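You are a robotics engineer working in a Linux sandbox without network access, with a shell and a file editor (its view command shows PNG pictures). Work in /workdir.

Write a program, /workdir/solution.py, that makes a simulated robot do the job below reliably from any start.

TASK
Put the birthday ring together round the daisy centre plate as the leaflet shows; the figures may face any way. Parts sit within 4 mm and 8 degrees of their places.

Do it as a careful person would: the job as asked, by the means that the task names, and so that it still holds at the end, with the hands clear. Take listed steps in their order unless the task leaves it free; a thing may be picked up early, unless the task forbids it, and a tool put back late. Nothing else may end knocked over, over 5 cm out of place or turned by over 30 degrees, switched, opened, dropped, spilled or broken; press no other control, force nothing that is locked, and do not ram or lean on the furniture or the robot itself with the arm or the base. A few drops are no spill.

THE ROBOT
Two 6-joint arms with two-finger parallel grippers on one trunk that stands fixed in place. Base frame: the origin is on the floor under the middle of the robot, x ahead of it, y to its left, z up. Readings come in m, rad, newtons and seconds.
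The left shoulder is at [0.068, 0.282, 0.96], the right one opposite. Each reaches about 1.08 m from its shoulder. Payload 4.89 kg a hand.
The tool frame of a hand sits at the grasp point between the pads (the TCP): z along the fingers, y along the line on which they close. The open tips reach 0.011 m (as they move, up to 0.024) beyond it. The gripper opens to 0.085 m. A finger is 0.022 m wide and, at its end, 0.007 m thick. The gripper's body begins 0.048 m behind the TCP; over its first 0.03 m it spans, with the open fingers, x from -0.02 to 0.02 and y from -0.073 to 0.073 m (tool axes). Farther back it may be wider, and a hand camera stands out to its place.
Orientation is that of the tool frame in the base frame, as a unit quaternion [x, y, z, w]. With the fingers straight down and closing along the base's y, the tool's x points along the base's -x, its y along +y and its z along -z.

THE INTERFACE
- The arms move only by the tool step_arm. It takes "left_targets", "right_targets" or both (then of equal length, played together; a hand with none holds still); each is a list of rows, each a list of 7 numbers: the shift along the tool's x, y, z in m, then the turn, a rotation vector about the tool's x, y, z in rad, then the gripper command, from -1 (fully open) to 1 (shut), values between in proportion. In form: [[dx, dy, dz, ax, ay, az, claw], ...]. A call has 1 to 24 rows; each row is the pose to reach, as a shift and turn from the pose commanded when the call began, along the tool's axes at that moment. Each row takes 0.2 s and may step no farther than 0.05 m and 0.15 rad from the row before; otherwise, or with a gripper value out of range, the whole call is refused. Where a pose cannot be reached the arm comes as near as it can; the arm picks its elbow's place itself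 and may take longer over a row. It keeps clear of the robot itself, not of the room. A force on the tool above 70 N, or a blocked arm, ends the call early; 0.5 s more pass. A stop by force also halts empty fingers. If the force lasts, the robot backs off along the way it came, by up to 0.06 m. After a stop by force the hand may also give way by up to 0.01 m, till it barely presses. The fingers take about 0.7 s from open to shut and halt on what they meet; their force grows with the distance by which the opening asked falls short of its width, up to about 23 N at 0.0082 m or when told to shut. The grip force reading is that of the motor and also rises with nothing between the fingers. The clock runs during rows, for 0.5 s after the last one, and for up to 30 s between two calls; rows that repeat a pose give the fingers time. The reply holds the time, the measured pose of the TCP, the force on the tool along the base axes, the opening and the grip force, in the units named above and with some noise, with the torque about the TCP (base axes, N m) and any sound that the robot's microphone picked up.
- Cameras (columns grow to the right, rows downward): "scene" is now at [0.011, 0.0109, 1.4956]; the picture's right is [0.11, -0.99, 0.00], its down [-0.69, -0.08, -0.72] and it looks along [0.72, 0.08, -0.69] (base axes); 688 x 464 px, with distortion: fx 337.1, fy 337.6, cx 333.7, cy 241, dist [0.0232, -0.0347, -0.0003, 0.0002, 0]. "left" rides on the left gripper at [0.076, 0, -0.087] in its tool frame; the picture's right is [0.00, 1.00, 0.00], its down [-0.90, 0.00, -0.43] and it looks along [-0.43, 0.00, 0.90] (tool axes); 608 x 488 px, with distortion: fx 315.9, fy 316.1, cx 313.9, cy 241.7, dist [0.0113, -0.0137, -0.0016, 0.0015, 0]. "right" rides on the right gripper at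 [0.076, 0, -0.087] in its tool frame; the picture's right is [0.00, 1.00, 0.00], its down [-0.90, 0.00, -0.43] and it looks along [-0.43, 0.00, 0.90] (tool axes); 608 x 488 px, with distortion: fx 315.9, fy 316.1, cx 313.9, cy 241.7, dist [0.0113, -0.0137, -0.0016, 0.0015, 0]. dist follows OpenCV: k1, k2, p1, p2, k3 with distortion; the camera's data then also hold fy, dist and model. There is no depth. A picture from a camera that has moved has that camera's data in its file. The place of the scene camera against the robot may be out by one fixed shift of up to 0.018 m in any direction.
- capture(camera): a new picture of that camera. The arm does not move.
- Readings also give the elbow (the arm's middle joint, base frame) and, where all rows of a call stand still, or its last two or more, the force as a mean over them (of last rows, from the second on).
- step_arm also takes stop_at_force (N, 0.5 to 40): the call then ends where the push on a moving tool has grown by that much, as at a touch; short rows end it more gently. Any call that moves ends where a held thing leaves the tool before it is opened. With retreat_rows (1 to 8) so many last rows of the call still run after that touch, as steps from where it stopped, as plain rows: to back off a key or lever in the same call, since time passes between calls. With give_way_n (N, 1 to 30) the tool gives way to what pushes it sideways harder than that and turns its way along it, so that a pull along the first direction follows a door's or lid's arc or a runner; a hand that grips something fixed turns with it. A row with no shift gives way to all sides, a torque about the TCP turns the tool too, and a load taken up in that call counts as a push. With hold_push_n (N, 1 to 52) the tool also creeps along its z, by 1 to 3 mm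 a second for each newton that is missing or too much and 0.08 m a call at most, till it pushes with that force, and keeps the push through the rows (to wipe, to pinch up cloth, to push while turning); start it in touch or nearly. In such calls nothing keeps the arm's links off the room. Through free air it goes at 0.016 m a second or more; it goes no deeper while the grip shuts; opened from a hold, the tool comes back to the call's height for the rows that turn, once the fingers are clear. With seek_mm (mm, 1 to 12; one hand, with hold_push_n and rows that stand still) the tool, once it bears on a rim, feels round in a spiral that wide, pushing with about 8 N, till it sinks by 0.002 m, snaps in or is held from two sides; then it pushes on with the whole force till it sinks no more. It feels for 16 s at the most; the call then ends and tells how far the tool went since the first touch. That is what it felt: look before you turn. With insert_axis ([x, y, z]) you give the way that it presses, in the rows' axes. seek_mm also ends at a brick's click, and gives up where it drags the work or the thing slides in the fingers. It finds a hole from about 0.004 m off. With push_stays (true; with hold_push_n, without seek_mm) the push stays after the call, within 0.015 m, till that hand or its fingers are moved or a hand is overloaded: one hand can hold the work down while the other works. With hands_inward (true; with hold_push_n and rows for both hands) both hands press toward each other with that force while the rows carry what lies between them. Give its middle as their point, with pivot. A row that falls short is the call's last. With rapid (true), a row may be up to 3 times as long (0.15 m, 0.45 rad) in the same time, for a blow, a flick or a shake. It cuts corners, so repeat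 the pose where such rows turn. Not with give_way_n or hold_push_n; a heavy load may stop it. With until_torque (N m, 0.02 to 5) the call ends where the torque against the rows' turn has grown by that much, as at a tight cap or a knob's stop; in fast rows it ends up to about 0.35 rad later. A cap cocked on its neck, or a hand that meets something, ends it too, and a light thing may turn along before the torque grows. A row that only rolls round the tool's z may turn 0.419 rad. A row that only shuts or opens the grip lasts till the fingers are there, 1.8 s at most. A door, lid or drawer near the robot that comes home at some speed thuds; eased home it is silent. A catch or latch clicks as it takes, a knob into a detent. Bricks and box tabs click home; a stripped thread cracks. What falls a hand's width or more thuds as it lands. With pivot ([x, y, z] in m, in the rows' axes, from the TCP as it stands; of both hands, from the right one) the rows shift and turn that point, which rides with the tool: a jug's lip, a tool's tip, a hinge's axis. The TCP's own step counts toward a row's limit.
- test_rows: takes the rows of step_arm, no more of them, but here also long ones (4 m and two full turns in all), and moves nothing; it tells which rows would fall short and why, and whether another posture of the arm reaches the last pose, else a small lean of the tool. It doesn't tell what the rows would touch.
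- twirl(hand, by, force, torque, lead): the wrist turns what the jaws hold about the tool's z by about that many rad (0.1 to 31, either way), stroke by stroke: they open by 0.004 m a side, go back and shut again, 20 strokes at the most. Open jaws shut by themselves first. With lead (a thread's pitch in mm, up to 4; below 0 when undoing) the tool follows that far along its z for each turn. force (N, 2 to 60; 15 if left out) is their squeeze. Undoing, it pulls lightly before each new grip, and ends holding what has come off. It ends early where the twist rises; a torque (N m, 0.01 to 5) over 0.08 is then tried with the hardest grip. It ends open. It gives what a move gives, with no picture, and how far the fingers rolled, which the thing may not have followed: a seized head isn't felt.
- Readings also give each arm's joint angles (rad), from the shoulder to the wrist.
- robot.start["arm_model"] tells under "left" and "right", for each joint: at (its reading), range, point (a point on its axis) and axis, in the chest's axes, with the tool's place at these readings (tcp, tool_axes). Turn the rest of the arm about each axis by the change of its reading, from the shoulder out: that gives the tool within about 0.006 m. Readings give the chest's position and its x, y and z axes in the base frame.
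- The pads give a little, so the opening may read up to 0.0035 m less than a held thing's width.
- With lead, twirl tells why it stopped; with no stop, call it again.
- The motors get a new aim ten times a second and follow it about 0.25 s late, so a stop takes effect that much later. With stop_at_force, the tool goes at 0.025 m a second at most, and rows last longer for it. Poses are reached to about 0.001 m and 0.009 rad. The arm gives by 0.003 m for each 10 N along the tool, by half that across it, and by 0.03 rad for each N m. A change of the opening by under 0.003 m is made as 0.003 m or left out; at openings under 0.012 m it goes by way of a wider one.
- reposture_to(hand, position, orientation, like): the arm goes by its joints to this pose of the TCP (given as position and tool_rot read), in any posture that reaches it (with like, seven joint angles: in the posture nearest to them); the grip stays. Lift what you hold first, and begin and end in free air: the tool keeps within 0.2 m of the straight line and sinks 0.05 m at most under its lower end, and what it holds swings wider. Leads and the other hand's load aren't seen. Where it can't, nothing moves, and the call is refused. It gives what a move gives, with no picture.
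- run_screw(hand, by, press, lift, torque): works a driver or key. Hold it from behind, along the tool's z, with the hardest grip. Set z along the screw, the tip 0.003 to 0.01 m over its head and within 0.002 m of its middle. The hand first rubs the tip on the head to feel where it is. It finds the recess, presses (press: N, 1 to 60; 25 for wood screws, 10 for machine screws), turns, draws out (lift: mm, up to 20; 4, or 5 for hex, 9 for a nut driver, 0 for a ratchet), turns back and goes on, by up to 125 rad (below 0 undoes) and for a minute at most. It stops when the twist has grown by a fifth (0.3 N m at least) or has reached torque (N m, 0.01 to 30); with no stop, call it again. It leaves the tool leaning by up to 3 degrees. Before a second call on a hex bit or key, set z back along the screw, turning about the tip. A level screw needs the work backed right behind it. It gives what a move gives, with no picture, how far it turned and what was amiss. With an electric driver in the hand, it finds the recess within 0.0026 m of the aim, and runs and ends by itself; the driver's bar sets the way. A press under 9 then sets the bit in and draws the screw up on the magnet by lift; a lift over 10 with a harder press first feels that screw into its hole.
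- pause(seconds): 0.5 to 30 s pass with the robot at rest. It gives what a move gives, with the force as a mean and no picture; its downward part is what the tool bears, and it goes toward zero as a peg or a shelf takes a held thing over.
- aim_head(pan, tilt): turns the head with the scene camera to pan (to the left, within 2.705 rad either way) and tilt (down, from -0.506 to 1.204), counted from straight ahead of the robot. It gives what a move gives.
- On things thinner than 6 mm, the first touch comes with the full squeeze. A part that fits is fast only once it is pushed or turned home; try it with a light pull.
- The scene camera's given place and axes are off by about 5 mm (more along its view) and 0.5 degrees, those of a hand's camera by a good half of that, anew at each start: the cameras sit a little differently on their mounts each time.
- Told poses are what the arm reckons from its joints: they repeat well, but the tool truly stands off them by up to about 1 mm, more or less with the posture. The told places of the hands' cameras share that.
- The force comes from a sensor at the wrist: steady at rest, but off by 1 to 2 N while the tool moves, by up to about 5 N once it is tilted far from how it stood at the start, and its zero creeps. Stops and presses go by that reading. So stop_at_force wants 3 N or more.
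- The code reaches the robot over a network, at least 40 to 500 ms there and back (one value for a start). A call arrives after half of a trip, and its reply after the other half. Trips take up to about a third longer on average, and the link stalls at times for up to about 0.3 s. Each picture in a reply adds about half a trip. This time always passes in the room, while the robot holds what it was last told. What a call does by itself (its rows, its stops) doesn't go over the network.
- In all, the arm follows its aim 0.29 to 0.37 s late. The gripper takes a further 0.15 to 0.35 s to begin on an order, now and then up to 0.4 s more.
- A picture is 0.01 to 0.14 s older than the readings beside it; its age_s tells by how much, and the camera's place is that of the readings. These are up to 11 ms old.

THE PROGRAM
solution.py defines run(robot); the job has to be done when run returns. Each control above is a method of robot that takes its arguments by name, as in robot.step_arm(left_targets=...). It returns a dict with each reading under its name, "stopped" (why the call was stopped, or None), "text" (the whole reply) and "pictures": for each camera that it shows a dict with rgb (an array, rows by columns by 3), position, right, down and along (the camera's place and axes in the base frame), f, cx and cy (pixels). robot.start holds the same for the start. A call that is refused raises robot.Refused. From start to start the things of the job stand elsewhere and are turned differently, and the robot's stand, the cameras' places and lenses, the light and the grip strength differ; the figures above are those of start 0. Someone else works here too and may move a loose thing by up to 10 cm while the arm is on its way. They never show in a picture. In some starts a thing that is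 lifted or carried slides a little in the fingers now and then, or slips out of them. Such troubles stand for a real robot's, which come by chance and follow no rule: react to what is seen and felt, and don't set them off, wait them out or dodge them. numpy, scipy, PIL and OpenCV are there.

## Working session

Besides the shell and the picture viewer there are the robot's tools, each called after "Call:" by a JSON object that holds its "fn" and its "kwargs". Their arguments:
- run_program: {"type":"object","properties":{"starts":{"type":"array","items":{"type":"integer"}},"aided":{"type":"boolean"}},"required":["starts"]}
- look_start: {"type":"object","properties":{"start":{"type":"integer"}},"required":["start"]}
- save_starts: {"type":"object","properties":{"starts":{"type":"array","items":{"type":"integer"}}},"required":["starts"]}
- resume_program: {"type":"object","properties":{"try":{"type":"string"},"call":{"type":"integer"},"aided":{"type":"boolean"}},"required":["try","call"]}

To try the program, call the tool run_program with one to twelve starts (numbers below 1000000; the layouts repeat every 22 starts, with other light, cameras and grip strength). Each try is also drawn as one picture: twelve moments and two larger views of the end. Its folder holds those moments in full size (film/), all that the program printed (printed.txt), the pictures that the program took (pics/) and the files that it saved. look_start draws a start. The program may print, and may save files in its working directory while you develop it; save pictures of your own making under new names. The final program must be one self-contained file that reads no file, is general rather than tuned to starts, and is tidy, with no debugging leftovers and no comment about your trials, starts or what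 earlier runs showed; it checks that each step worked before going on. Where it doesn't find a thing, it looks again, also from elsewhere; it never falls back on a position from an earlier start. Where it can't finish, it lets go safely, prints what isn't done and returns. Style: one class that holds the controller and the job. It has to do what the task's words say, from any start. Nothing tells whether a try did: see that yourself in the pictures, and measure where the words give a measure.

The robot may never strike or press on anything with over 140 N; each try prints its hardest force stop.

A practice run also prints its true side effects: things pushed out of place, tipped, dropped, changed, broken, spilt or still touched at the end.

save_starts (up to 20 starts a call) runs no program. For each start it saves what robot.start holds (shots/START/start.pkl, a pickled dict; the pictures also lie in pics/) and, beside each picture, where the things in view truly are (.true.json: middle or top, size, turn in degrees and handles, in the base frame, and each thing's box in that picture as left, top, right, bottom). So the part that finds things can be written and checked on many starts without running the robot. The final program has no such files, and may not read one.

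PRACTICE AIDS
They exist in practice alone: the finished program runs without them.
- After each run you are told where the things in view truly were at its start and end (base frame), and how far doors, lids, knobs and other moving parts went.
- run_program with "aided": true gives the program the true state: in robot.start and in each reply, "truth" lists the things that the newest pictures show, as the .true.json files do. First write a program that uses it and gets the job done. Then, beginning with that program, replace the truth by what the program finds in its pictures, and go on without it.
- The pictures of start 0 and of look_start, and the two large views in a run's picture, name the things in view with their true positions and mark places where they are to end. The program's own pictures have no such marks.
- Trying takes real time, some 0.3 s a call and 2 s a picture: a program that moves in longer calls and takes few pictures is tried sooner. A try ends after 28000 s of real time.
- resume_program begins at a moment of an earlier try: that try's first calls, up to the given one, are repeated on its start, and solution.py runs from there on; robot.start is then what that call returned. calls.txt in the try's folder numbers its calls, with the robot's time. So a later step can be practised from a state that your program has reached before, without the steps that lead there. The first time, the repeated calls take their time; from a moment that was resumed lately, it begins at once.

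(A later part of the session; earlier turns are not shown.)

```bash
cd /workdir/w/src; cat 30_vision.py 35_maps.py
```

```text
# ------------------------------------------------------------------------------------- pictures

# Ranges of hue in degrees, of saturation and of brightness against the table; brass also glares.
ANY = (-999, 999)
COLOURS = {
    'yellow': [((38, 68), (0.42, 2), (0.7, 9))], 'orange': [((15, 34), (0.42, 2), (1.1, 9))],
    'blue': [((205, 240), (0.25, 2), (0.3, 9))], 'green': [((92, 150), (0.18, 2), (0.2, 9))],
    'pink': [((-50, -6), (0.15, 0.65), (0.45, 9))], 'red': [((-10, 13), (0.38, 2), (0.25, 9))],
    'brown': [((14, 29), (0.25, 0.6), (0.3, 1.15))], 'wood': [((28, 75), (0.1, 0.6), (0.8, 9))],
    'beech': [((22, 46), (0.3, 0.8), (0.25, 1.4))], 'cream': [((33, 70), (0.12, 0.45), (0.55, 9))],
    'tinted': [(ANY, (0.17, 2), (0.25, 9))], 'vivid': [(ANY, (0.3, 2), (0.35, 9))],
    'pale': [(ANY, (-1, 0.33), (0.5, 9))], 'brass': [((28, 66), (0.5, 2), (0.25, 9)), (ANY, (-1, 0.5), (1.35, 9))],
}
PROFILE_STEP = 0.5      # pixels between the samples of a search line across an edge
FAINTEST_EDGE = 4.0     # grey levels per pixel


def project(view, points):
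    """Pixels at which the view shows base-frame points."""
    q = (points - view.position) @ view.axes
    depth = np.maximum(q[..., 2], 1e-3)
    x, y = q[..., 0] / depth, q[..., 1] / depth
    k1, k2, p1, p2, k3 = view.distortion
    r2 = np.minimum(x * x + y * y, 2.0)
    gain = 1 + r2 * (k1 + r2 * (k2 + r2 * k3))
    x, y = np.clip(x, -3, 3), np.clip(y, -3, 3)
    bent = np.stack([x * gain + 2 * p1 * x * y + p2 * (r2 + 2 * x * x),
                     y * gain + 2 * p2 * x * y + p1 * (r2 + 2 * y * y)], -1)
    return bent * view.focal + view.centre


def sample(image, pixels):
    """Values of an image at any array of pixels; zero outside it."""
    count = pixels.size // 2
    where = np.zeros((count // 512 + 1, 512, 2), np.float32)
    where.reshape(-1, 2)[:count] = pixels.reshape(-1, 2)
    values = cv2.remap(image, where, None, cv2.INTER_LINEAR).reshape(-1, *image.shape[2:])
    return values[:count].reshape(pixels.shape[:-1] + image.shape[2:])


def silhouette(view, clouds, margin):
    """Mask of what the convex point clouds cover in the view, widened by so many pixels."""
    mask = np.zeros(view.rgb.shape[:2], np.uint8)
    for cloud in clouds:
        ahead = cloud[(cloud - view.position) @ view.axes[:, 2] > 0.01]
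        if len(ahead) > 2:
            cv2.fillConvexPoly(mask, cv2.convexHull(np.round(project(view, ahead)).astype(np.int32)), 1)
    return cv2.dilate(mask, cv2.getStructuringElement(cv2.MORPH_ELLIPSE, (2 * margin + 1,) * 2)) > 0


def likeness(view, colour):
    """How well each pixel matches a named colour, from 0 to 1."""
    if colour not in view.likeness:
        matches = [np.prod([np.clip(np.minimum(channel - low, high - channel) / soft + 0.5, 0, 1)
                            for channel, (low, high), soft in zip(view.hsv, ranges, (6, 0.1, 0.12))], 0)
                   for ranges in COLOURS[colour]]
        view.likeness[colour] = np.max(matches, 0).astype(np.float32)
    return view.likeness[colour]


def hidden_by(thing, solids, eye, points, margin):
    """Which points these solids of the thing hide from the eye, with their sides moved out by the margin."""
    eye, points = (eye - thing.position) @ thing.axes, (points - thing.position) @ thing.axes
    rays = points - eye
    middle = UP * thing.shape.height / 2
    nearest = eye + rays * np.clip(rays @ (middle - eye) / (rays * rays).sum(1), 0, 1)[:, None]
    near = np.linalg.norm(nearest - middle, axis=1) < np.hypot(thing.shape.radius, middle[2]) + 3 * MM
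    hidden = np.zeros(len(points), bool)
    if near.any():
        room = solids[..., 3] - solids[..., :3] @ eye + np.where(np.arange(solids.shape[1]) < 2, -0.4 * MM, margin)
        rate = np.einsum('sfk,nk->nsf', solids[..., :3], rays[near])
        time = room / np.where(np.abs(rate) < 1e-12, 1e-12, rate)
        enter, leave = np.where(rate <= -1e-12, time, 0).max(-1), np.where(rate > -1e-12, time, 1).min(-1)
        hidden[near] = (np.maximum(enter, 0) < np.minimum(leave, 1)).any(1)
    return hidden


def in_sight(view, points, blockers):
    """Which points show in the view, clear of the gripper and of the blocking things."""
    seen = sample(view.free, project(view, points)) > 0.99
    for blocker in blockers:
        seen[seen] = ~hidden_by(blocker, blocker.shape.solids, view.position, points[seen], 1.0 * MM)
    return seen


def colour_share(thing, views, others):
    """The share of the thing's worst matching patch that has its colour, and how many views' worth shows."""
    shares, shown = [], 0.0
    for colour, patch in thing.shape.patches.items():
        values, probes = [], in_base(thing, patch.probes)
        for view in views:
            seen = in_sight(view, probes, others)
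            if patch.rest is not None:
                seen[seen] = ~hidden_by(thing, patch.rest, view.position, probes[seen], 0)
            values.extend(sample(likeness(view, colour), project(view, probes[seen])))
        shown = max(shown, len(values) / len(probes))
        if len(values) >= len(probes) / 4:
            shares.append(np.mean(values))
    return min(shares, default=0.0), shown


def scan_edges(thing, view, others, reach):
    """Search lines across the thing's visible edges, each so many pixels long to either side.

    Gives the edge points, the pixels that each moves along its line for a metre of shift in x, y
    and z, and the picture's contrast along the lines.
    """
    edges = thing.shape.edges
    toward = (view.position - thing.position) @ thing.axes - edges[:, :3]
    first, second = (toward * edges[:, 6:9]).sum(1) > 0, (toward * edges[:, 9:12]).sum(1) > 0
    edges = edges[(first != second) | (first & second & (edges[:, 12] > 0))]
    points, tangents = in_base(thing, edges[:, :3]), edges[:, 3:6] @ thing.axes.T
    seen = in_sight(view, points, others) & (np.linalg.norm(np.cross(unit(points - view.position), tangents), axis=1) > 0.25)
    seen[seen] = ~hidden_by(thing, thing.shape.solids, view.position, points[seen], -0.25 * MM)
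    points, tangents = points[seen], tangents[seen]
    pixels = project(view, points)
    slopes = (project(view, points[:, None] + 1e-4 * np.eye(3)) - pixels[:, None]) / 1e-4
    along = unit(np.einsum('nk,nkj->nj', tangents, slopes))
    across = along[:, ::-1] * (1, -1)
    offsets = np.arange(-reach - 2, reach + 2.01, PROFILE_STEP)
    lines = pixels[:, None] + offsets[:, None] * across[:, None]
    colours = sum(sample(view.rgb, lines + shift * along[:, None]) for shift in (-1, 0, 1)) / 3
    change = ndimage.gaussian_filter1d(colours, 0.7 / PROFILE_STEP, axis=1, order=1) / PROFILE_STEP
    contrast = np.linalg.norm(change, axis=-1) * (sample(view.free, lines) > 0.99)
    return Record(points=points, slope=np.einsum('nkj,nj->nk', slopes, across), offsets=offsets, contrast=contrast)


def join_scans(scans):
    return Record(offsets=scans[0].offsets, **{name: np.concatenate([getattr(scan, name) for scan in scans])
                                               for name in ('points', 'slope', 'contrast')})


def motion_slopes(scan, origin):
    """Pixels along each search line for a shift and for a turn about the origin."""
    return np.c_[scan.slope, np.cross(scan.points - origin, scan.slope)]


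def nearest_edges(scan, expected, window):
    """Offset of the best edge near the expected offset on each line, and whether there is one."""
    g = scan.contrast
    before, after = np.roll(g, 1, 1), np.roll(g, -1, 1)
    away = (scan.offsets - np.reshape(expected, (-1, 1))) / window
    merit = g * ((g >= before) & (g > after) & (np.abs(away) <= 1) & (before > 0) & (after > 0)) * np.exp(-away ** 2)
    best = np.arange(len(g)), merit.argmax(1)
    shift = 0.5 * (before - after)[best] / np.minimum((before - 2 * g + after)[best], -1e-6)
    return scan.offsets[best[1]] + PROFILE_STEP * shift, (merit[best] > 0) & (g[best] > FAINTEST_EDGE)


def best_motion(scan, slopes, motions):
    """The one of the trial motions that lays the most edge points on edges of the picture."""
    strength = ndimage.gaussian_filter1d(scan.contrast / (scan.contrast + 15), 0.5 / PROFILE_STEP, axis=1)
    index = np.round((motions @ slopes.T - scan.offsets[0]) / PROFILE_STEP).astype(int)
    scores = strength[np.arange(len(slopes)), np.clip(index, 0, len(scan.offsets) - 1)].sum(1)
    return motions[scores.argmax()]


def trial_motions(shape, shift, angle):
    """Shifts and turns on the table, up to the given ones, in steps of about a millimetre."""
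    steps = np.arange(-shift, shift + 1e-9, MM)
    count = 0 if shape.folds == 0 else int(np.ceil(angle * shape.radius / (1.2 * MM)))
    return grid(steps, steps, [0], [0], [0], np.linspace(-angle, angle, 2 * count + 1) * (count > 0))


def solve(slopes, offsets, spread, so_far):
    """Robust least-squares step for parameters of the given spread, already moved by so_far."""
    scaled = slopes * spread
    pull = np.divide(so_far, spread, out=np.zeros(len(spread)), where=spread > 0)
    weights = np.ones(len(offsets))
    for softness in (1.5, 1.0, 0.6, 0.4, 0.4, 0.4):
        step = np.linalg.solve(scaled.T * weights @ scaled + np.eye(len(spread)), scaled.T * weights @ offsets - pull)
        weights = 1 / (1 + ((offsets - scaled @ step) / softness) ** 2)
    return step * spread


def displace(thing, motion):
    thing.position = thing.position + motion[:3]
    thing.axes = Rotation.from_rotvec(motion[3:]).as_matrix() @ thing.axes


def fit_edges(thing, views, others, spread, trials=None, frame=np.eye(3)):
    """Move the thing so that its edges lie on those of the pictures.

    spread gives the likely shift and turn along the axes of the frame, and trials are motions in
    that frame to choose the beginning from. Returns the share of edge points that then match and
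    their number.
    """
    basis = np.kron(np.eye(2), frame)
    if trials is not None:
        scan = join_scans([scan_edges(thing, view, others, 20) for view in views])
        displace(thing, basis @ best_motion(scan, motion_slopes(scan, thing.position) @ basis, trials))
    so_far = np.zeros(6)
    for window in (3.0, 2.0, 1.5):
        scan = join_scans([scan_edges(thing, view, others, 3) for view in views])
        offsets, found = nearest_edges(scan, 0, window)
        slopes = motion_slopes(scan, thing.position) @ basis
        step = solve(slopes[found], offsets[found], np.asarray(spread, float), so_far)
        displace(thing, basis @ step)
        so_far += step
    matched = found & (np.abs(offsets - slopes @ step) < 0.9)
    return matched.sum() / max(len(matched), 1), len(matched)


# ------------------------------------------------------------------------------------- maps of the table

CELL = 0.002
MAP_X, MAP_Y = np.arange(0.48, 1.24, CELL), np.arange(-0.62, 0.74, CELL)
MAP = grid(MAP_X, MAP_Y).reshape(len(MAP_X), len(MAP_Y), 2)


def map_pixels(view, z):
    """Where the view shows each cell of the map at this height, kept for later calls."""
    if z not in view.map_pixels:
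        sparse = cv2.resize(MAP, None, fx=0.25, fy=0.25, interpolation=cv2.INTER_AREA)
        pixels = project(view, np.dstack([sparse, np.full(sparse.shape[:2], z)]))
        view.map_pixels = {z: cv2.resize(pixels.astype(np.float32), MAP.shape[1::-1])}
    return view.map_pixels[z]


def colour_map(views, colour, z):
    """For each cell at this height, the share of the views showing it that see the colour there."""
    total, count = np.zeros((2,) + MAP.shape[:2], np.float32)
    for view in views:
        pixels = map_pixels(view, z)
        total += sample(likeness(view, colour) * view.free, pixels)
        count += sample(view.free, pixels)
    return total / (count + 0.3)


def section(shape, axes, z, half):
    """Picture, seen from above, of where the shape has its colour at this height over its origin."""
    steps = np.arange(-2 * half - 0.5, 2 * half + 1) * CELL / 2
    inside = within(shape, shape.patches[shape.colour].solids, grid(steps, steps, [z]) @ axes, 0)
    return inside.reshape(2 * half + 1, 2, 2 * half + 1, 2).mean((1, 3)).astype(np.float32)


def match_section(seen, allowed, inside, folds, radius, most):
    """The best places and turns of a section among the allowed cells of a colour map."""
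    rim = cv2.dilate(inside, cv2.getStructuringElement(cv2.MORPH_ELLIPSE, (9, 9))) - inside
    kernel = inside / inside.sum() - 0.7 * rim / rim.sum()
    half = len(kernel) // 2
    best, turns = np.full(seen.shape, -1.0, np.float32), np.zeros(seen.shape)
    rows, columns = np.nonzero((seen > 0.3) & allowed)
    if not len(rows):
        return []
    window = np.s_[max(rows.min() - half, 0):rows.max() + half, max(columns.min() - half, 0):columns.max() + half]
    count = int(np.ceil(2 * np.pi * radius / folds / (4 * CELL))) if folds else 1
    for angle in np.arange(count) * 2 * np.pi / max(folds, 1) / count:
        turned = cv2.warpAffine(kernel, cv2.getRotationMatrix2D((half, half), np.degrees(angle), 1), kernel.shape)
        score = cv2.filter2D(seen[window], -1, turned, borderType=cv2.BORDER_CONSTANT)
        turns[window][score > best[window]] = angle
        best[window] = np.maximum(best[window], score)
    places = []
    best[~allowed] = -1
    while len(places) < most and best.max() > 0.15:
        cell = np.unravel_index(best.argmax(), best.shape)
        places.append((MAP[cell], turns[cell]))
        best[np.linalg.norm(MAP - MAP[cell], axis=-1) < max(0.6 * radius, 0.014)] = -1
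    return places


LEAFLET_WIDTH, LEAFLET_HEIGHT, LEAFLET_LEAN = 0.42, 0.28, 0.42


def step_maps(views, z):
    """Maps of the colour's change along x and along y, and of the rise in brightness along x."""
    totals, count = np.zeros((3,) + MAP.shape[:2], np.float32), np.zeros(MAP.shape[:2], np.float32)
    for view in views:
        pixels = map_pixels(view, z)
        shown = cv2.erode(sample(view.free, pixels), np.ones((9, 9), np.uint8)) > 0.99
        colour = np.log(sample(view.rgb, pixels) + 10)
        changes = [np.linalg.norm(ndimage.correlate1d(colour, [-1, 0, 1], axis), axis=-1) for axis in (0, 1)]
        rise = ndimage.correlate1d(colour.mean(-1), np.array([0, -1.5, -1.5, 0, 1, 1, 1]) / 3, 0)
        totals += np.minimum([*changes, rise], 0.15) / 0.15 * shown
        count += shown
    return totals / np.maximum(count, 1), count > 0


def find_table(views, z):
    """The table's front and left edges and the foot of each leaflet that stands on it."""
    (across_x, across_y, rise), shown = step_maps(views, z)
    rows, columns = (MAP_X > 0.52) & (MAP_X < 0.72), (MAP_Y > -0.3) & (MAP_Y < 0.45)
    front = MAP_X[rows][np.percentile(across_x[rows][:, columns], 35, axis=1).argmax()]
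    rows, columns = (MAP_X > front + 0.02) & (MAP_X < 1.1), (MAP_Y > 0.4) & (MAP_Y < 0.7)
    left = MAP_Y[columns][np.percentile(across_y[rows][:, columns], 35, axis=0).argmax()]
    evidence = ((np.maximum(rise, 0) - 0.35) * shown).astype(np.float32)
    half = int(LEAFLET_WIDTH / 2 / CELL)
    line = np.zeros((2 * half + 1,) * 2, np.float32)
    line[half] = 1 / len(line)
    angles = np.arange(-0.4, 0.41, 0.0125)
    scores = np.array([cv2.filter2D(evidence[MAP_X > 0.84], -1, cv2.warpAffine(
        line, cv2.getRotationMatrix2D((half, half), np.degrees(angle), 1), line.shape),
        borderType=cv2.BORDER_CONSTANT) for angle in angles])
    cells = MAP[MAP_X > 0.84]
    scores[:, cells[..., 0] < 0.94] = -1
    leaflets = []
    while scores.max() > 0.15:
        angle, *cell = np.unravel_index(scores.argmax(), scores.shape)
        foot = cells[tuple(cell)]
        leaflets.append(Record(position=np.array([*foot, z]), axes=turn('z', angles[angle])))
        scores[:, np.abs(cells[..., 1] - foot[1]) < 0.9 * LEAFLET_WIDTH] = -1
    return front, left, leaflets


def table_top(table):
    """Mask of the map's cells that lie on the table and before the leaflets."""
    mask = (MAP[..., 0] > table.front) & (MAP[..., 1] < table.left) & (MAP[..., 0] < 1.16)
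    for leaflet in table.leaflets:
        local = (MAP - leaflet.position[:2]) @ leaflet.axes[:2, :2]
        mask &= (local[..., 0] < -0.005) | (np.abs(local[..., 1]) > LEAFLET_WIDTH / 2 + 0.005)
    return mask


def cells_of(points):
    """Map column and row of base-frame points, as pixels."""
    return (points[..., 1::-1] - (MAP_Y[0], MAP_X[0])) / CELL


def height_map(things, floor):
    """How high the things stand over the floor in each cell."""
    heights = np.zeros(MAP.shape[:2], np.float32)
    for thing in things:
        for cloud in thing.shape.corners if thing.shape.radius > 0.03 else [thing.shape.points]:
            cloud = in_base(thing, cloud)
            outline = cv2.convexHull(np.round(cells_of(cloud) * 16).astype(np.int32))
            top = np.ceil((cloud[:, 2].max() - floor - 0.4 * MM) / MM) * MM
            np.maximum(heights, cv2.fillConvexPoly(np.zeros_like(heights), outline, top, shift=4), out=heights)
    return heights


def distance_to(mask):
    return cv2.distanceTransform((~mask).astype(np.uint8), cv2.DIST_L2, 5) * CELL
```

```bash
cd /workdir/w/src; cat 40_arm.py 50_plan.py
```

```text
# ------------------------------------------------------------------------------------- the robot's body
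# A stance is (x, y, z, yaw, tilt) of a hand whose fingers close along a level line. At yaw 0 and
# tilt 0 they point down with the camera toward the robot; a positive tilt points them ahead.

FULL_OPENING, PAD_WIDTH = 0.085, 0.022
SIDE = {'left': 1, 'right': -1}
UPPER_ARM, FOREARM, WRIST_OFFSET, WRIST_LINK, HAND_LENGTH = 0.425, 0.392, 0.134, 0.1, 0.242
MOST_STRETCH, MOST_ROLL = 0.809, 2.85
PALM = np.vstack(box(-22, 22, -44, 44, -85, -48))


def finger_tip(opening):
    """How far the finger tips reach beyond the grasp point."""
    return np.sqrt(0.0575 ** 2 - (opening / 2 - 0.0055) ** 2) - 0.033


def finger_lofts(opening):
    """One finger's pad, its backing and the links that carry it, in the tool frame."""
    pad, tip = opening / 2 / MM, finger_tip(opening) / MM

    def cut(half, inner, outer, z):
        return level([(-half, inner), (half, inner), (half, outer), (-half, outer)], z)

    knuckle = cut(20, pad, pad + 31, tip - 46)
    return [(cut(11, pad, pad + 14, tip - 7), cut(11, pad, pad + 7, tip)), box(-11, 11, pad, pad + 14, tip - 36, tip - 7),
            (knuckle, cut(14, pad, pad + 16, tip - 36)), (cut(20, 0, 56 + 0.4 * pad, -78), knuckle)]


def finger_clouds(opening):
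    return [np.vstack(loft) * (1, side, 1) for loft in finger_lofts(opening) for side in (1, -1)]


def surface_points(loft, step):
    """Points spread over the faces of a four-sided loft."""
    low, high = loft
    counts = [int(np.ceil(np.linalg.norm(span) / step)) + 1 for span in (low[1] - low[0], low[3] - low[0], high[0] - low[0])]
    shares = grid(*[np.linspace(0, 1, count) for count in counts])
    a, b, c = shares[(shares % 1 == 0).any(1)].T[..., None]
    corners = low[:, None] * (1 - c) + high[:, None] * c
    return (corners[0] * (1 - a) + corners[1] * a) * (1 - b) + (corners[3] * (1 - a) + corners[2] * a) * b


def hand_points(opening):
    """Points on the fingers, the gripper's body and the camera, in the tool frame."""
    finger = np.vstack([surface_points(loft, step) for loft, step in zip(finger_lofts(opening), (0.006, 0.008, 0.012, 0.02))])
    body = [box(-38, 38, -46, 46, -125, -70), box(-24, 24, -46, 46, -70, -46), box(-62, -38, -30, 30, -128, -77),
            box(38, 64, -12, 12, -120, -92), box(62, 100, -20, 20, -118, -80)]
    return np.vstack([finger, finger * (1, -1, 1), *[surface_points(loft, 0.016) for loft in body]])


def tool_axes(stances):
    return turn('z', stances[..., 3]) @ turn('y', -stances[..., 4]) * (-1, 1, -1)


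def stance_of(position, axes):
    yaw = np.arctan2(-axes[..., 0, 1], axes[..., 1, 1])
    tilt = np.arctan2(axes[..., 0, 2] * np.cos(yaw) + axes[..., 1, 2] * np.sin(yaw), -axes[..., 2, 2])
    return np.concatenate([position, yaw[..., None], tilt[..., None]], -1)


def raised(stances, lift):
    return stances + np.multiply.outer(lift, (0, 0, 1, 0, 0))


def posture(hand, stances):
    """How the arm stands for each stance: its bearing, stretch and wrist roll, and balls round its links."""
    axes = tool_axes(stances)
    along, side = axes[..., 2], SIDE[hand]
    shoulder = np.array([0.06, 0.42 * side, 0.96])
    wrist = stances[..., :3] - HAND_LENGTH * along
    offset = wrist - shoulder
    bearing = np.arctan2(offset[..., 1], offset[..., 0]) + side * np.arcsin(
        np.minimum(WRIST_OFFSET / np.linalg.norm(offset[..., :2], axis=-1), 1))
    sideways = turn('z', bearing)[..., 1]
    link = unit(np.cross(along, sideways))
    knee = wrist - WRIST_LINK * link
    forearm_end = knee + side * WRIST_OFFSET * sideways
    stretch = np.linalg.norm(forearm_end - shoulder, axis=-1, keepdims=True)
    outward = (forearm_end - shoulder) / stretch
    run = np.minimum((stretch ** 2 + UPPER_ARM ** 2 - FOREARM ** 2) / (2 * stretch), UPPER_ARM)
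    elbow = shoulder + outward * run + np.cross(outward, sideways) * np.sqrt(UPPER_ARM ** 2 - run ** 2)
    balls = [(wrist + 0.08 * along, 0.042), (wrist, 0.055), (knee, 0.055), ((knee + forearm_end) / 2, 0.045),
             (forearm_end - side * 0.007 * sideways, 0.065)]
    balls += [(forearm_end + share * (elbow - forearm_end), 0.048) for share in (0.2, 0.4, 0.6)]
    return Record(bearing=bearing, stretch=stretch[..., 0], roll=np.arccos(np.clip(-(link * axes[..., 0]).sum(-1), -1, 1)),
                  centres=np.stack([centre for centre, _ in balls], -2), radii=np.array([radius for _, radius in balls]))


def unwound(hand, stance):
    """The same stance with the yaw at which the wrist's last joint takes it up."""
    bearing = posture(hand, stance).bearing
    return np.r_[stance[:3], bearing + wrap(stance[3] - bearing), stance[4]]


def eased(path, step, angle_step):
    """Stances along a polygon that set off and arrive gently and keep within the given steps."""
    spans = np.diff(path, axis=0)
    rows = np.maximum(np.linalg.norm(spans[:, :3], axis=1) / step, np.linalg.norm(spans[:, 3:], axis=1) / angle_step)
    along = np.r_[0, np.cumsum(rows + 1e-9)]
    count = int(np.ceil(along[-1] + 1))
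    speeds = np.minimum(np.minimum(np.arange(count), np.arange(count)[::-1]) + 0.5, 1)
    marks = np.cumsum(speeds) / speeds.sum() * along[-1]
    return np.array([np.interp(marks, along, column) for column in path.T]).T


# ------------------------------------------------------------------------------------- grips

TILTS = np.radians([0, 8, -8, 15, -15, 22, -22, 29, -29, 35, -35, 41, -41])
YAWS = np.radians(np.arange(0, 360, 15))


def make_grip(centre, yaw, tilt, width, floor, cost=0.0):
    """A hand's pose in an upright part's frame, with the pads centred on a point and ending at the floor height."""
    lean, rise = max(abs(tilt), 1e-6), centre[2] - floor
    back = -rise * np.tan(lean)
    ahead = min(rise / np.tan(lean), back + PAD_WIDTH / np.cos(lean))
    sign = 1 if tilt >= 0 else -1
    axes = tool_axes(np.array([0, 0, 0, yaw, tilt]))
    corner = centre - turn('z', yaw) @ (sign * (back + ahead) / 2, 0, rise)
    position = corner - axes @ (sign * PAD_WIDTH / 2, 0, finger_tip(width))
    return Record(position=position, axes=axes, width=width, centre=centre, cost=cost + (tilt / 0.3) ** 2)


def upright_grips(kind):
    """Every way to hold an upright part that also leaves room for the fingers where it belongs."""
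    if kind in RING_ORDER:
        holds = [((*(arc(RING_MIDDLE, angle, angle, 1)[0] - (RING_MIDDLE, 0)), RING_HEIGHT), angle + side * np.pi / 2,
                  50.5, 10, 3 * abs(angle)) for angle in np.radians([0, 16, -16, 30, -30]) for side in (1, -1)]
    elif kind == 'plate':
        holds = [((*arc(72.2, angle, angle, 1)[0], 17), angle + side * np.pi / 2, 14.7, 10, 0)
                 for angle in np.arange(4) * np.pi / 2 for side in (1, -1)]
    elif SHAPES[kind].folds:
        holds = [((0, 0, 36), quarter * np.pi / 2, 32 if quarter % 2 else 8, 24.5, 4 * (quarter % 2)) for quarter in range(4)]
    else:
        height, width, floor = {'holder': (21, 15.6, 15.7), 'candle': (50, 12, 35), 'fir': (31, 27, 21)}[kind]
        holds = [((0, 0, height), yaw, width, floor, 0) for yaw in YAWS]
    return [make_grip(np.array(centre) * MM, yaw, tilt, width * MM, floor * MM, cost)
            for centre, yaw, width, floor, cost in holds for tilt in TILTS]


GRIPS = {kind: upright_grips(kind) for kind in SHAPES if kind != 'rack'}


def grip_stance(thing, grip):
    return stance_of(in_base(thing, grip.position), thing.axes @ grip.axes)


# ------------------------------------------------------------------------------------- planning

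FINGER_GAP = 0.006          # between an open pad and the part
LEAST_ROOM = 0.003          # between the robot and anything else
CLUTTER_HEIGHT = 0.024      # taken for whatever lies on the table and is no part of the kit


def make_field(things, table):
    """What stands on the table, as distances to the cells that reach each height."""
    heights = np.maximum(height_map(things, table.z), table.clutter * np.float32(CLUTTER_HEIGHT))
    levels = np.unique(heights[heights > 0])
    return Record(table=table, top=heights.max(), levels=[(z, distance_to(heights >= z)) for z in levels])


def room_around(field, points, radii):
    """Free room round balls; heights are known better than places and count threefold."""
    table = field.table
    height = points[..., 2] - radii - table.z
    past_left = points[..., 1] + radii - table.left
    door_handle = np.maximum(np.maximum(0.015 - past_left, points[..., 0] - radii - table.front - 0.02), height - 0.31)
    room = np.minimum(np.minimum(3 * height, 0.065 - past_left), door_handle)
    for leaflet in table.leaflets:
        ahead, aside, above = np.moveaxis((points - leaflet.position) @ leaflet.axes, -1, 0)
        outside = np.maximum((LEAFLET_LEAN * above - ahead) * 0.92, np.abs(aside) - LEAFLET_WIDTH / 2 - 0.005)
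        room = np.minimum(room, np.maximum(outside, above - LEAFLET_HEIGHT) - radii - 0.008)
    low = height < field.top + 0.005
    cells = np.clip(cells_of(points[low]), 0, (len(MAP_Y) - 1, len(MAP_X) - 1))
    height, radii, least = height[low], np.broadcast_to(radii, low.shape)[low], room[low]
    for z, distance in field.levels:
        beside = sample(distance, cells) - CELL / 2 - radii
        least = np.minimum(least, np.hypot(np.maximum(beside, 0), 3 * np.maximum(height - z, 0)))
    room[low] = least
    return room


def stance_room(field, hand, stances, opening):
    """The least room that arm and hand have in each stance."""
    arm = posture(hand, stances)
    points = hand_points(opening) @ np.swapaxes(tool_axes(stances), 1, 2) + stances[:, None, :3]
    return np.minimum(room_around(field, points, 0.0).min(1), room_around(field, arm.centres, arm.radii).min(1))


def stance_costs(field, hand, stances, widths):
    """How awkward each stance is, with the way straight up from it; infinite where it is impossible."""
    rows = np.concatenate([stances, np.broadcast_to(widths, stances.shape[:-1])[..., None]], -1).reshape(-1, 6)
    rows[:, 3] = wrap(rows[:, 3])
    rows, inverse = np.unique(np.round(rows, 4), axis=0, return_inverse=True)
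    arm, lifted = posture(hand, rows[:, :5]), posture(hand, raised(rows[:, :5], field.top + 0.03))
    stretch = np.maximum(arm.stretch, lifted.stretch)
    possible = (stretch < MOST_STRETCH) & (np.maximum(arm.roll, np.abs(wrap(rows[:, 3] - arm.bearing))) < MOST_ROLL)
    room = np.zeros(len(rows))
    for width in np.unique(rows[possible, 5]):
        group = possible & (rows[:, 5] == width)
        room[group] = stance_room(field, hand, rows[group, :5], width + 2 * FINGER_GAP)
    costs = (3 * np.maximum((0.012 - room) / 0.009, 0) ** 2 + 2 * np.maximum((stretch - 0.78) / 0.029, 0) ** 2
             + 0.1 * arm.roll)
    return np.where(room >= LEAST_ROOM, costs, np.inf)[inverse].reshape(stances.shape[:-1])


def grip_costs(field, hand, poses, grips):
    """The cost of each grip (columns) on a part in each of the poses (rows)."""
    origins, axes = np.array([pose.position for pose in poses]), np.array([pose.axes for pose in poses])
    positions = np.einsum('pij,gj->pgi', axes, [grip.position for grip in grips]) + origins[:, None]
    stances = stance_of(positions, axes[:, None] @ np.array([grip.axes for grip in grips]))
    return stance_costs(field, hand, stances, np.array([grip.width for grip in grips]))


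def all_turns(kind, position, axes=np.eye(3)):
    """A part at one place, in every turn about the vertical that is tried."""
    return [make_thing(kind, position, turned @ axes) for turned in turn('z', YAWS)]


def footprint_room(distance, pose):
    """The least value of a distance map under a part."""
    return sample(distance, cells_of(in_base(pose, pose.shape.points))).min()


def nearest_first(cells, costs, apart, most):
    """The cheapest of the cells, none nearer to an earlier one than given."""
    chosen, costs = [], costs.copy()
    while len(chosen) < most and np.isfinite(costs).any():
        chosen.append(cells[costs.argmin()])
        costs[np.linalg.norm(cells - chosen[-1], axis=1) < apart] = np.inf
    return chosen


def cheapest(moves):
    return min(moves, key=lambda move: move.cost)


def grip_of(load):
    """The grip in which a load is held."""
    return Record(position=-load.position @ load.axes, axes=load.axes.T, width=load.width, cost=0.0)
```

```bash
cd /workdir/w/src; cat 60_class.py
```

```text
# ------------------------------------------------------------------------------------- the job

LARGE_PARTS = ('rack', *RING_ORDER, 'plate')
SMALL_PARTS = {'holder': 4, 'fir': 1, 'heart': 1, 'ladybird': 1, 'daisy': 1, 'candle': 4}
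PARK = {'left': (0.42, 0.3, 1.02, 0, 0), 'right': (0.42, -0.4, 1.02, 0, 0)}
HUB = {'left': (0.62, 0.08), 'right': (0.62, -0.12)}
SURVEY = {
    'left': [(0.715, 0.27, 1.04, 0, 0), (0.85, 0.27, 1.01, 0, 0.2), (0.8, 0.245, 0.975, -1.57, 0),
             (0.9, 0.07, 0.99, 0, 0.3), (0.88, 0.2, 0.94, 2.5, -0.15), (0.78, 0.215, 0.995, 1.57, 0.25),
             (0.7, 0.14, 0.99, 0, -0.4)],
    'right': [(0.715, -0.15, 1.04, 0, 0), (0.85, -0.15, 1.01, 0, 0.2), (0.8, -0.225, 0.975, 1.57, 0),
              (0.72, -0.06, 0.99, 0, -0.4), (0.76, -0.045, 0.995, -1.57, 0.25), (0.86, -0.145, 0.94, -2.3, -0.15)],
}
MOST_SETBACKS = 12


class RingBuilder:
    """Drives the robot through the job. A step that fails raises RuntimeError, and a new survey follows."""

    def __init__(self, robot):
        self.robot = robot
        self.reading = dict(robot.start)
        self.claw = {hand: -1.0 for hand in HANDS}
        self.mount = {hand: np.zeros(6) for hand in HANDS}
        self.calibrated = False
        self.table = Record(z=0.74, front=0.6, left=0.55, leaflets=[], clutter=np.zeros(MAP.shape[:2], bool))
        self.things = []
        self.load = None
        self.surveys = 0
        self.random = np.random.default_rng(0)

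    # --------------------------------------------------------------------------------- moving

    def pose(self, hand):
        return np.array(self.reading[hand + '_position']), Rotation.from_quat(self.reading[hand + '_tool_rot']).as_matrix()

    def stance(self, hand):
        return unwound(hand, stance_of(*self.pose(hand)))

    def follow(self, hand, stances, **options):
        """Play the stances as rows; returns why the arm stopped early, if it did."""
        position, axes = self.pose(hand)
        for rows in np.array_split(stances, int(np.ceil(len(stances) / 20))):
            turns = Rotation.from_matrix(axes.T @ tool_axes(rows)).as_rotvec()
            targets = np.c_[(rows[:, :3] - position) @ axes, turns, np.full(len(rows), self.claw[hand])]
            self.reading.update(self.robot.step_arm(**{hand + '_targets': targets.tolist()}, **options))
            self.track_load()
            if self.reading['stopped']:
                return self.reading['stopped']
            position, axes = rows[-1, :3], tool_axes(rows[-1])
        return None

    def glide(self, hand, path):
        """Go through free air along the stances, and check that the hand arrived."""
        rows = eased(np.vstack([self.stance(hand), path]), 0.032 if self.load else 0.045, 0.12)
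        stopped = self.follow(hand, np.vstack([rows, rows[-1]]))
        if stopped or np.linalg.norm(self.pose(hand)[0] - rows[-1, :3]) > 0.015:
            raise RuntimeError(f'the {hand} hand did not arrive: {stopped or "out of reach"}')

    def feel_down(self, hand, stance, step):
        """Go gently to the stance or to a touch; returns by how much the hand stayed above it."""
        self.follow(hand, eased(np.array([self.stance(hand), unwound(hand, stance)]), step, 0.05), stop_at_force=5)
        return self.pose(hand)[0][2] - stance[2]

    def set_opening(self, hand, opening):
        self.claw[hand] = float(np.clip(1 - 2 * opening / FULL_OPENING, -1, 1))
        self.reading.update(self.robot.step_arm(**{hand + '_targets': [[0.0] * 6 + [self.claw[hand]]] * 2}))

    def track_load(self):
        """Keep the held part's pose up to date, and notice when it is gone."""
        if self.load:
            load = self.load
            if self.reading[load.hand + '_opening'] < load.width - min(0.006, load.width / 2):
                self.load = None
                raise RuntimeError(f'the {load.thing.kind} slipped out of the fingers')
            position, axes = self.pose(load.hand)
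            load.thing.position, load.thing.axes = position + axes @ load.position, axes @ load.axes

    def standing(self, *apart):
        """The known things but for the held one and those named."""
        apart = (*apart, self.load.thing) if self.load else apart
        return [thing for thing in self.things if not any(thing is other for other in apart)]

    def aloft(self, stance, field):
        """The stance, raised if need be so that the hand and its load clear everything on the table."""
        points = hand_points(0.0)
        if self.load:
            points = np.vstack([points, in_base(self.load, self.load.thing.shape.points)])
        lowest = stance[2] + (points @ tool_axes(stance)[2]).min()
        return raised(stance, max(self.table.z + field.top + 0.015 - lowest, 0))

    def travel(self, hand, goal, opening=None):
        """Go up, across and down to the stance, drawn in toward the robot where reach or room ask for it."""
        other = HANDS[1 - HANDS.index(hand)]
        if np.linalg.norm(goal[:3] - np.array(PARK[hand][:3])) > 0.01 < np.linalg.norm(self.pose(other)[0] - PARK[other][:3]) - 0.02:
            self.travel(other, np.array(PARK[other], float))
        field = make_field(self.standing(), self.table)
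        here, goal = self.stance(hand), unwound(hand, goal)
        start, end = self.aloft(here, field), self.aloft(goal, field)
        if start[2] > here[2] + 2 * MM:
            self.glide(hand, [start])
        if opening is not None:
            self.claw[hand] = float(np.clip(1 - 2 * opening / FULL_OPENING, -1, 1))
        line = np.linspace(start, end, 17)
        inward = np.c_[HUB[hand] - line[:, :2], np.zeros((len(line), 3))]
        shares = np.linspace(0, 1, 21)
        trials = (line[:, None] + shares[:, None] * inward[:, None]).reshape(-1, 5)
        fine = posture(hand, trials).stretch < MOST_STRETCH
        fine &= stance_room(field, hand, trials, self.reading[hand + '_opening']) >= LEAST_ROOM
        if self.load:
            cloud = in_base(self.load, self.load.thing.shape.points[::4])
            fine &= room_around(field, cloud @ np.swapaxes(tool_axes(trials), 1, 2) + trials[:, None, :3], 0.0).min(1) > 0
        needed = np.where(fine.reshape(len(line), -1), shares, 1).min(1)
        needed[[0, -1]] = 0
        pull = ndimage.maximum_filter1d(needed, 5) + 0.03 * (needed.max() > 0)
        self.glide(hand, np.vstack([(line + pull[:, None] * inward)[1:-1], end]))
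        if end[2] > goal[2] + MM:
            self.glide(hand, [goal])

    # --------------------------------------------------------------------------------- seeing

    def look(self, hand):
        self.reading.update(self.robot.capture(camera=hand))
        self.track_load()
        return self.make_view(hand, self.reading['pictures'][hand], self.reading)

    def make_view(self, hand, picture, reading):
        left, _, right = np.linalg.svd(np.c_[picture['right'], picture['down'], picture['along']])
        view = Record(hand=hand, told_position=np.array(picture['position']), told_axes=left @ right,
                      focal=np.array([picture['f'], picture.get('fy', picture['f'])]),
                      centre=np.array([picture['cx'], picture['cy']]), distortion=picture.get('dist', np.zeros(5)),
                      tool_position=np.array(reading[hand + '_position']), opening=reading[hand + '_opening'],
                      tool_axes=Rotation.from_quat(reading[hand + '_tool_rot']).as_matrix(),
                      rgb=np.asarray(picture['rgb'], np.float32)[..., :3], nudge=np.zeros(3), likeness={})
        self.aim(view)
        self.balance(view)
        return view

    def aim(self, view):
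        """Set the view's place from the camera's calibration, and mask the gripper out of it."""
        mount = self.mount[view.hand]
        view.position = view.told_position + view.told_axes @ mount[:3] + view.nudge
        view.axes = view.told_axes @ Rotation.from_rotvec(mount[3:]).as_matrix()
        view.map_pixels = {}
        gripper = [cloud @ view.tool_axes.T + view.tool_position + view.nudge
                   for cloud in (*finger_clouds(view.opening), PALM)]
        view.free = (~silhouette(view, gripper, 5 if self.calibrated else 25)).astype(np.float32)

    def balance(self, view):
        """Work out hue, saturation and brightness with the grey of the table as the reference."""
        smooth = cv2.GaussianBlur(view.rgb, (0, 0), 0.7) + 1
        pixels = project(view, grid(np.arange(0.62, 0.98, 0.012), np.arange(-0.34, 0.5, 0.012), [self.table.z]))
        colours = sample(smooth, pixels[sample(view.free, pixels) > 0.99])
        tints = np.log(colours[:, ::2] / colours[:, 1:2])
        grey = (np.abs(tints).max(1) < 0.3) & (colours.max(1) < 250) & (colours.min(1) > 60)
        alike = np.linalg.norm(tints[grey, None] - tints[grey], axis=-1) < 0.04
        reference = np.median(colours[grey][alike[alike.sum(1).argmax()]], 0) if grey.any() else np.full(3, 170.0)
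        hue, saturation, value = cv2.split(cv2.cvtColor((smooth / reference).astype(np.float32), cv2.COLOR_RGB2HSV))
        bare = ((saturation < 0.1) & (value > 0.4)) * view.free
        local = (cv2.blur(value * bare, (51, 51)) + 0.02) / (cv2.blur(bare, (51, 51)) + 0.02)
        view.hsv = np.where(hue > 290, hue - 360, hue), saturation, value / local

    def candidates(self, kind, views, allowed, most):
        """Likely upright poses of a kind of part, by its colour."""
        shape = SHAPES[kind]
        seen = colour_map(views, shape.colour, self.table.z + shape.level)
        inside = section(shape, np.eye(3), shape.level, int(shape.radius / CELL) + 6)
        return [make_thing(kind, (*place, self.table.z), turn('z', angle))
                for place, angle in match_section(seen, allowed, inside, shape.folds, shape.radius, most)]

    def calibrate(self, views, anchors):
        """Adjust the anchors' poses to the views, and the first time also the cameras' mounts and the table's height."""
        fixed = np.r_[0.02, np.tile([0.005] * 3 + [0.008] * 3, 2)] * (not self.calibrated)
        spread = np.r_[fixed, np.tile([0.02, 0.02, 0.2], len(anchors)), np.full(3 * len(views), 0.25 * MM)]
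        so_far = np.zeros(len(spread))
        for search, window in ((0.014, 3.0), (0.005, 2.5), (0, 2.0), (0, 1.5), (0, 1.5)):
            rows, offsets = [np.zeros((0, len(spread)))], [[]]
            for v, view in enumerate(views):
                for a, anchor in enumerate(anchors):
                    scan = scan_edges(anchor, view, anchors[:a] + anchors[a + 1:], 22 if search else 3)
                    if len(scan.points) < 40:
                        continue
                    slopes = motion_slopes(scan, anchor.position)
                    guess = best_motion(scan, slopes, trial_motions(anchor.shape, search, 4 * search))
                    offset, found = nearest_edges(scan, slopes @ guess, window)
                    row = np.zeros((len(offset), len(spread)))
                    mount, pose, nudge = 1 + 6 * HANDS.index(view.hand), 13 + 3 * a, 13 + 3 * (len(anchors) + v)
                    row[:, 0] = slopes[:, 2]
                    row[:, mount:mount + 6] = -motion_slopes(scan, view.position) @ np.kron(np.eye(2), view.told_axes)
                    row[:, pose:pose + 3] = slopes[:, [0, 1, 5]]
                    row[:, nudge:nudge + 3] = -scan.slope
                    rows.append(row[found])
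                    offsets.append(offset[found])
            step = solve(np.vstack(rows), np.concatenate(offsets), spread, so_far)
            so_far += step
            self.table.z += step[0]
            self.mount = {hand: self.mount[hand] + step[1 + 6 * i:7 + 6 * i] for i, hand in enumerate(HANDS)}
            self.calibrated |= not search
            poses, nudges = np.split(step[13:].reshape(-1, 3), [len(anchors)])
            for anchor, (x, y, angle) in zip(anchors, poses):
                displace(anchor, np.array([x, y, step[0], 0, 0, angle]))
            for view, nudge in zip(views, nudges):
                view.nudge += nudge
                self.aim(view)

    def examine(self, guess, views, others, turns=(0,)):
        """Fit a guessed part to the nearest views that show it; the result carries a mark from 0 to 1."""
        probes = in_base(guess, guess.shape.patches[guess.shape.colour].probes)
        showing = [view for view in views if in_sight(view, probes, others).mean() > 0.4]
        showing = sorted(showing, key=lambda view: np.linalg.norm(view.position - guess.position))[:5]
        trials = [make_thing(guess.kind, guess.position, turn('z', angle) @ guess.axes) for angle in turns]
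        for trial in trials if showing else ():
            motions = trial_motions(trial.shape, 0.005, 0.4 if trial.shape.radius < 0.03 else 0.08)
            share, count = fit_edges(trial, showing, others, (0.003, 0.003, 0.001, 0, 0, 0.2), motions)
            trial.mark = share * count / (count + 10) * min(colour_share(trial, showing, others)[0] / 0.5, 1)
        return max(trials, key=lambda trial: trial.mark)

    def take_stock(self, views):
        """Find the table and every part anew."""
        work_area = (MAP[..., 0] > 0.55) & (MAP[..., 0] < 1.12) & (MAP[..., 1] > -0.45)
        anchors = [anchor for kind in LARGE_PARTS for anchor in self.candidates(kind, views, work_area, 1)]
        self.calibrate(views, anchors)
        table = self.table
        table.front, table.left, table.leaflets = find_table(views, table.z)
        seated_before, self.things = [thing for thing in self.things if thing.host], []
        for kind in LARGE_PARTS:
            others = [anchor for anchor in anchors if anchor.kind != kind]
            guesses = [anchor for anchor in anchors if anchor.kind == kind] + self.candidates(kind, views, table_top(table), 2)
            turns = np.arange(4) * np.pi / 8 if kind == 'plate' else (0,)
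            self.adopt([self.examine(guess, views, others, turns) for guess in guesses], 1)
        self.read_ring()
        for index, (kind, count) in enumerate(SMALL_PARTS.items()):
            others = self.things + [thing for thing in seated_before if thing.kind in list(SMALL_PARTS)[index + 1:]]
            turns = np.arange(4) * np.pi / 4 if SHAPES[kind].folds else (0,)
            for host in self.hosts(kind):
                trial = self.examine(seat(kind, host), views, others, turns)
                if sits(trial, host) and self.adopt([trial], 1):
                    trial.host = host
            missing = count - len(self.of_kind(kind))
            if missing:
                vacant = distance_to(height_map(self.standing(*self.of_kind('rack')), table.z) > 0) > 0.005
                guesses = self.candidates(kind, views, table_top(table) & vacant, missing + 6)
                self.adopt([self.examine(self.settle(guess), views, others, turns) for guess in guesses], missing)
        stray = (colour_map(views, 'tinted', table.z) > 0.6) & table_top(table)
        stray &= distance_to(height_map(self.things, table.z) > 0) > 0.012
        table.clutter = ndimage.binary_opening(stray, np.ones((4, 4)))

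    def settle(self, guess):
        """Raise a part to the floor of the rack's holes if it stands within the rack."""
        for rack in self.of_kind('rack'):
            if depth_outside(rack.shape.solids, (guess.position[None] + 5 * MM * UP - rack.position) @ rack.axes).min() < 0:
                guess.position[2] += RACK_FLOOR * MM
        return guess

    def adopt(self, trials, count):
        """Add the best of the trials to the known things, each place only once; returns how many were."""
        added = 0
        for trial in sorted(trials, key=lambda trial: -trial.mark):
            if added < count and trial.mark > 0.5 and not any(clash(trial, thing) for thing in self.things):
                self.things.append(trial)
                added += 1
        return added

    def survey(self):
        """Look over the table with both hands, each time from somewhat different places, until all is found."""
        for _ in range(3):
            views = []
            for hand in HANDS:
                for stance in SURVEY[hand]:
                    shift = self.random.uniform(-1, 1, 5) * (0.025, 0.04, 0, 0.25, 0) - (0.025, 0, 0, 0, 0)
                    self.travel(hand, stance + shift * (self.surveys > 0), FULL_OPENING)
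                    views.append(self.look(hand))
            self.surveys += 1
            self.take_stock(views)
            if not self.unseen():
                return

    def unseen(self):
        counts = {**dict.fromkeys(LARGE_PARTS, 1), **SMALL_PARTS}
        return [kind for kind, count in counts.items() if len(self.of_kind(kind)) < count]

    def confirm(self, thing, view, reach=0.006):
        """Fit a known thing to a close view; False if the view does not bear it out."""
        trial, others = make_thing(thing.kind, thing.position, thing.axes), [t for t in self.things if t is not thing]
        motions = trial_motions(thing.shape, reach, 0.2 if thing.shape.radius < 0.03 else 0.06)
        share, count = fit_edges(trial, [view], others, (0.003, 0.003, 0.0004, 0, 0, 0.1), motions)
        if count < 20 or share < 0.45 or colour_share(trial, [view], others)[0] < 0.3:
            return False
        thing.position, thing.axes = trial.position, trial.axes
        return True
```

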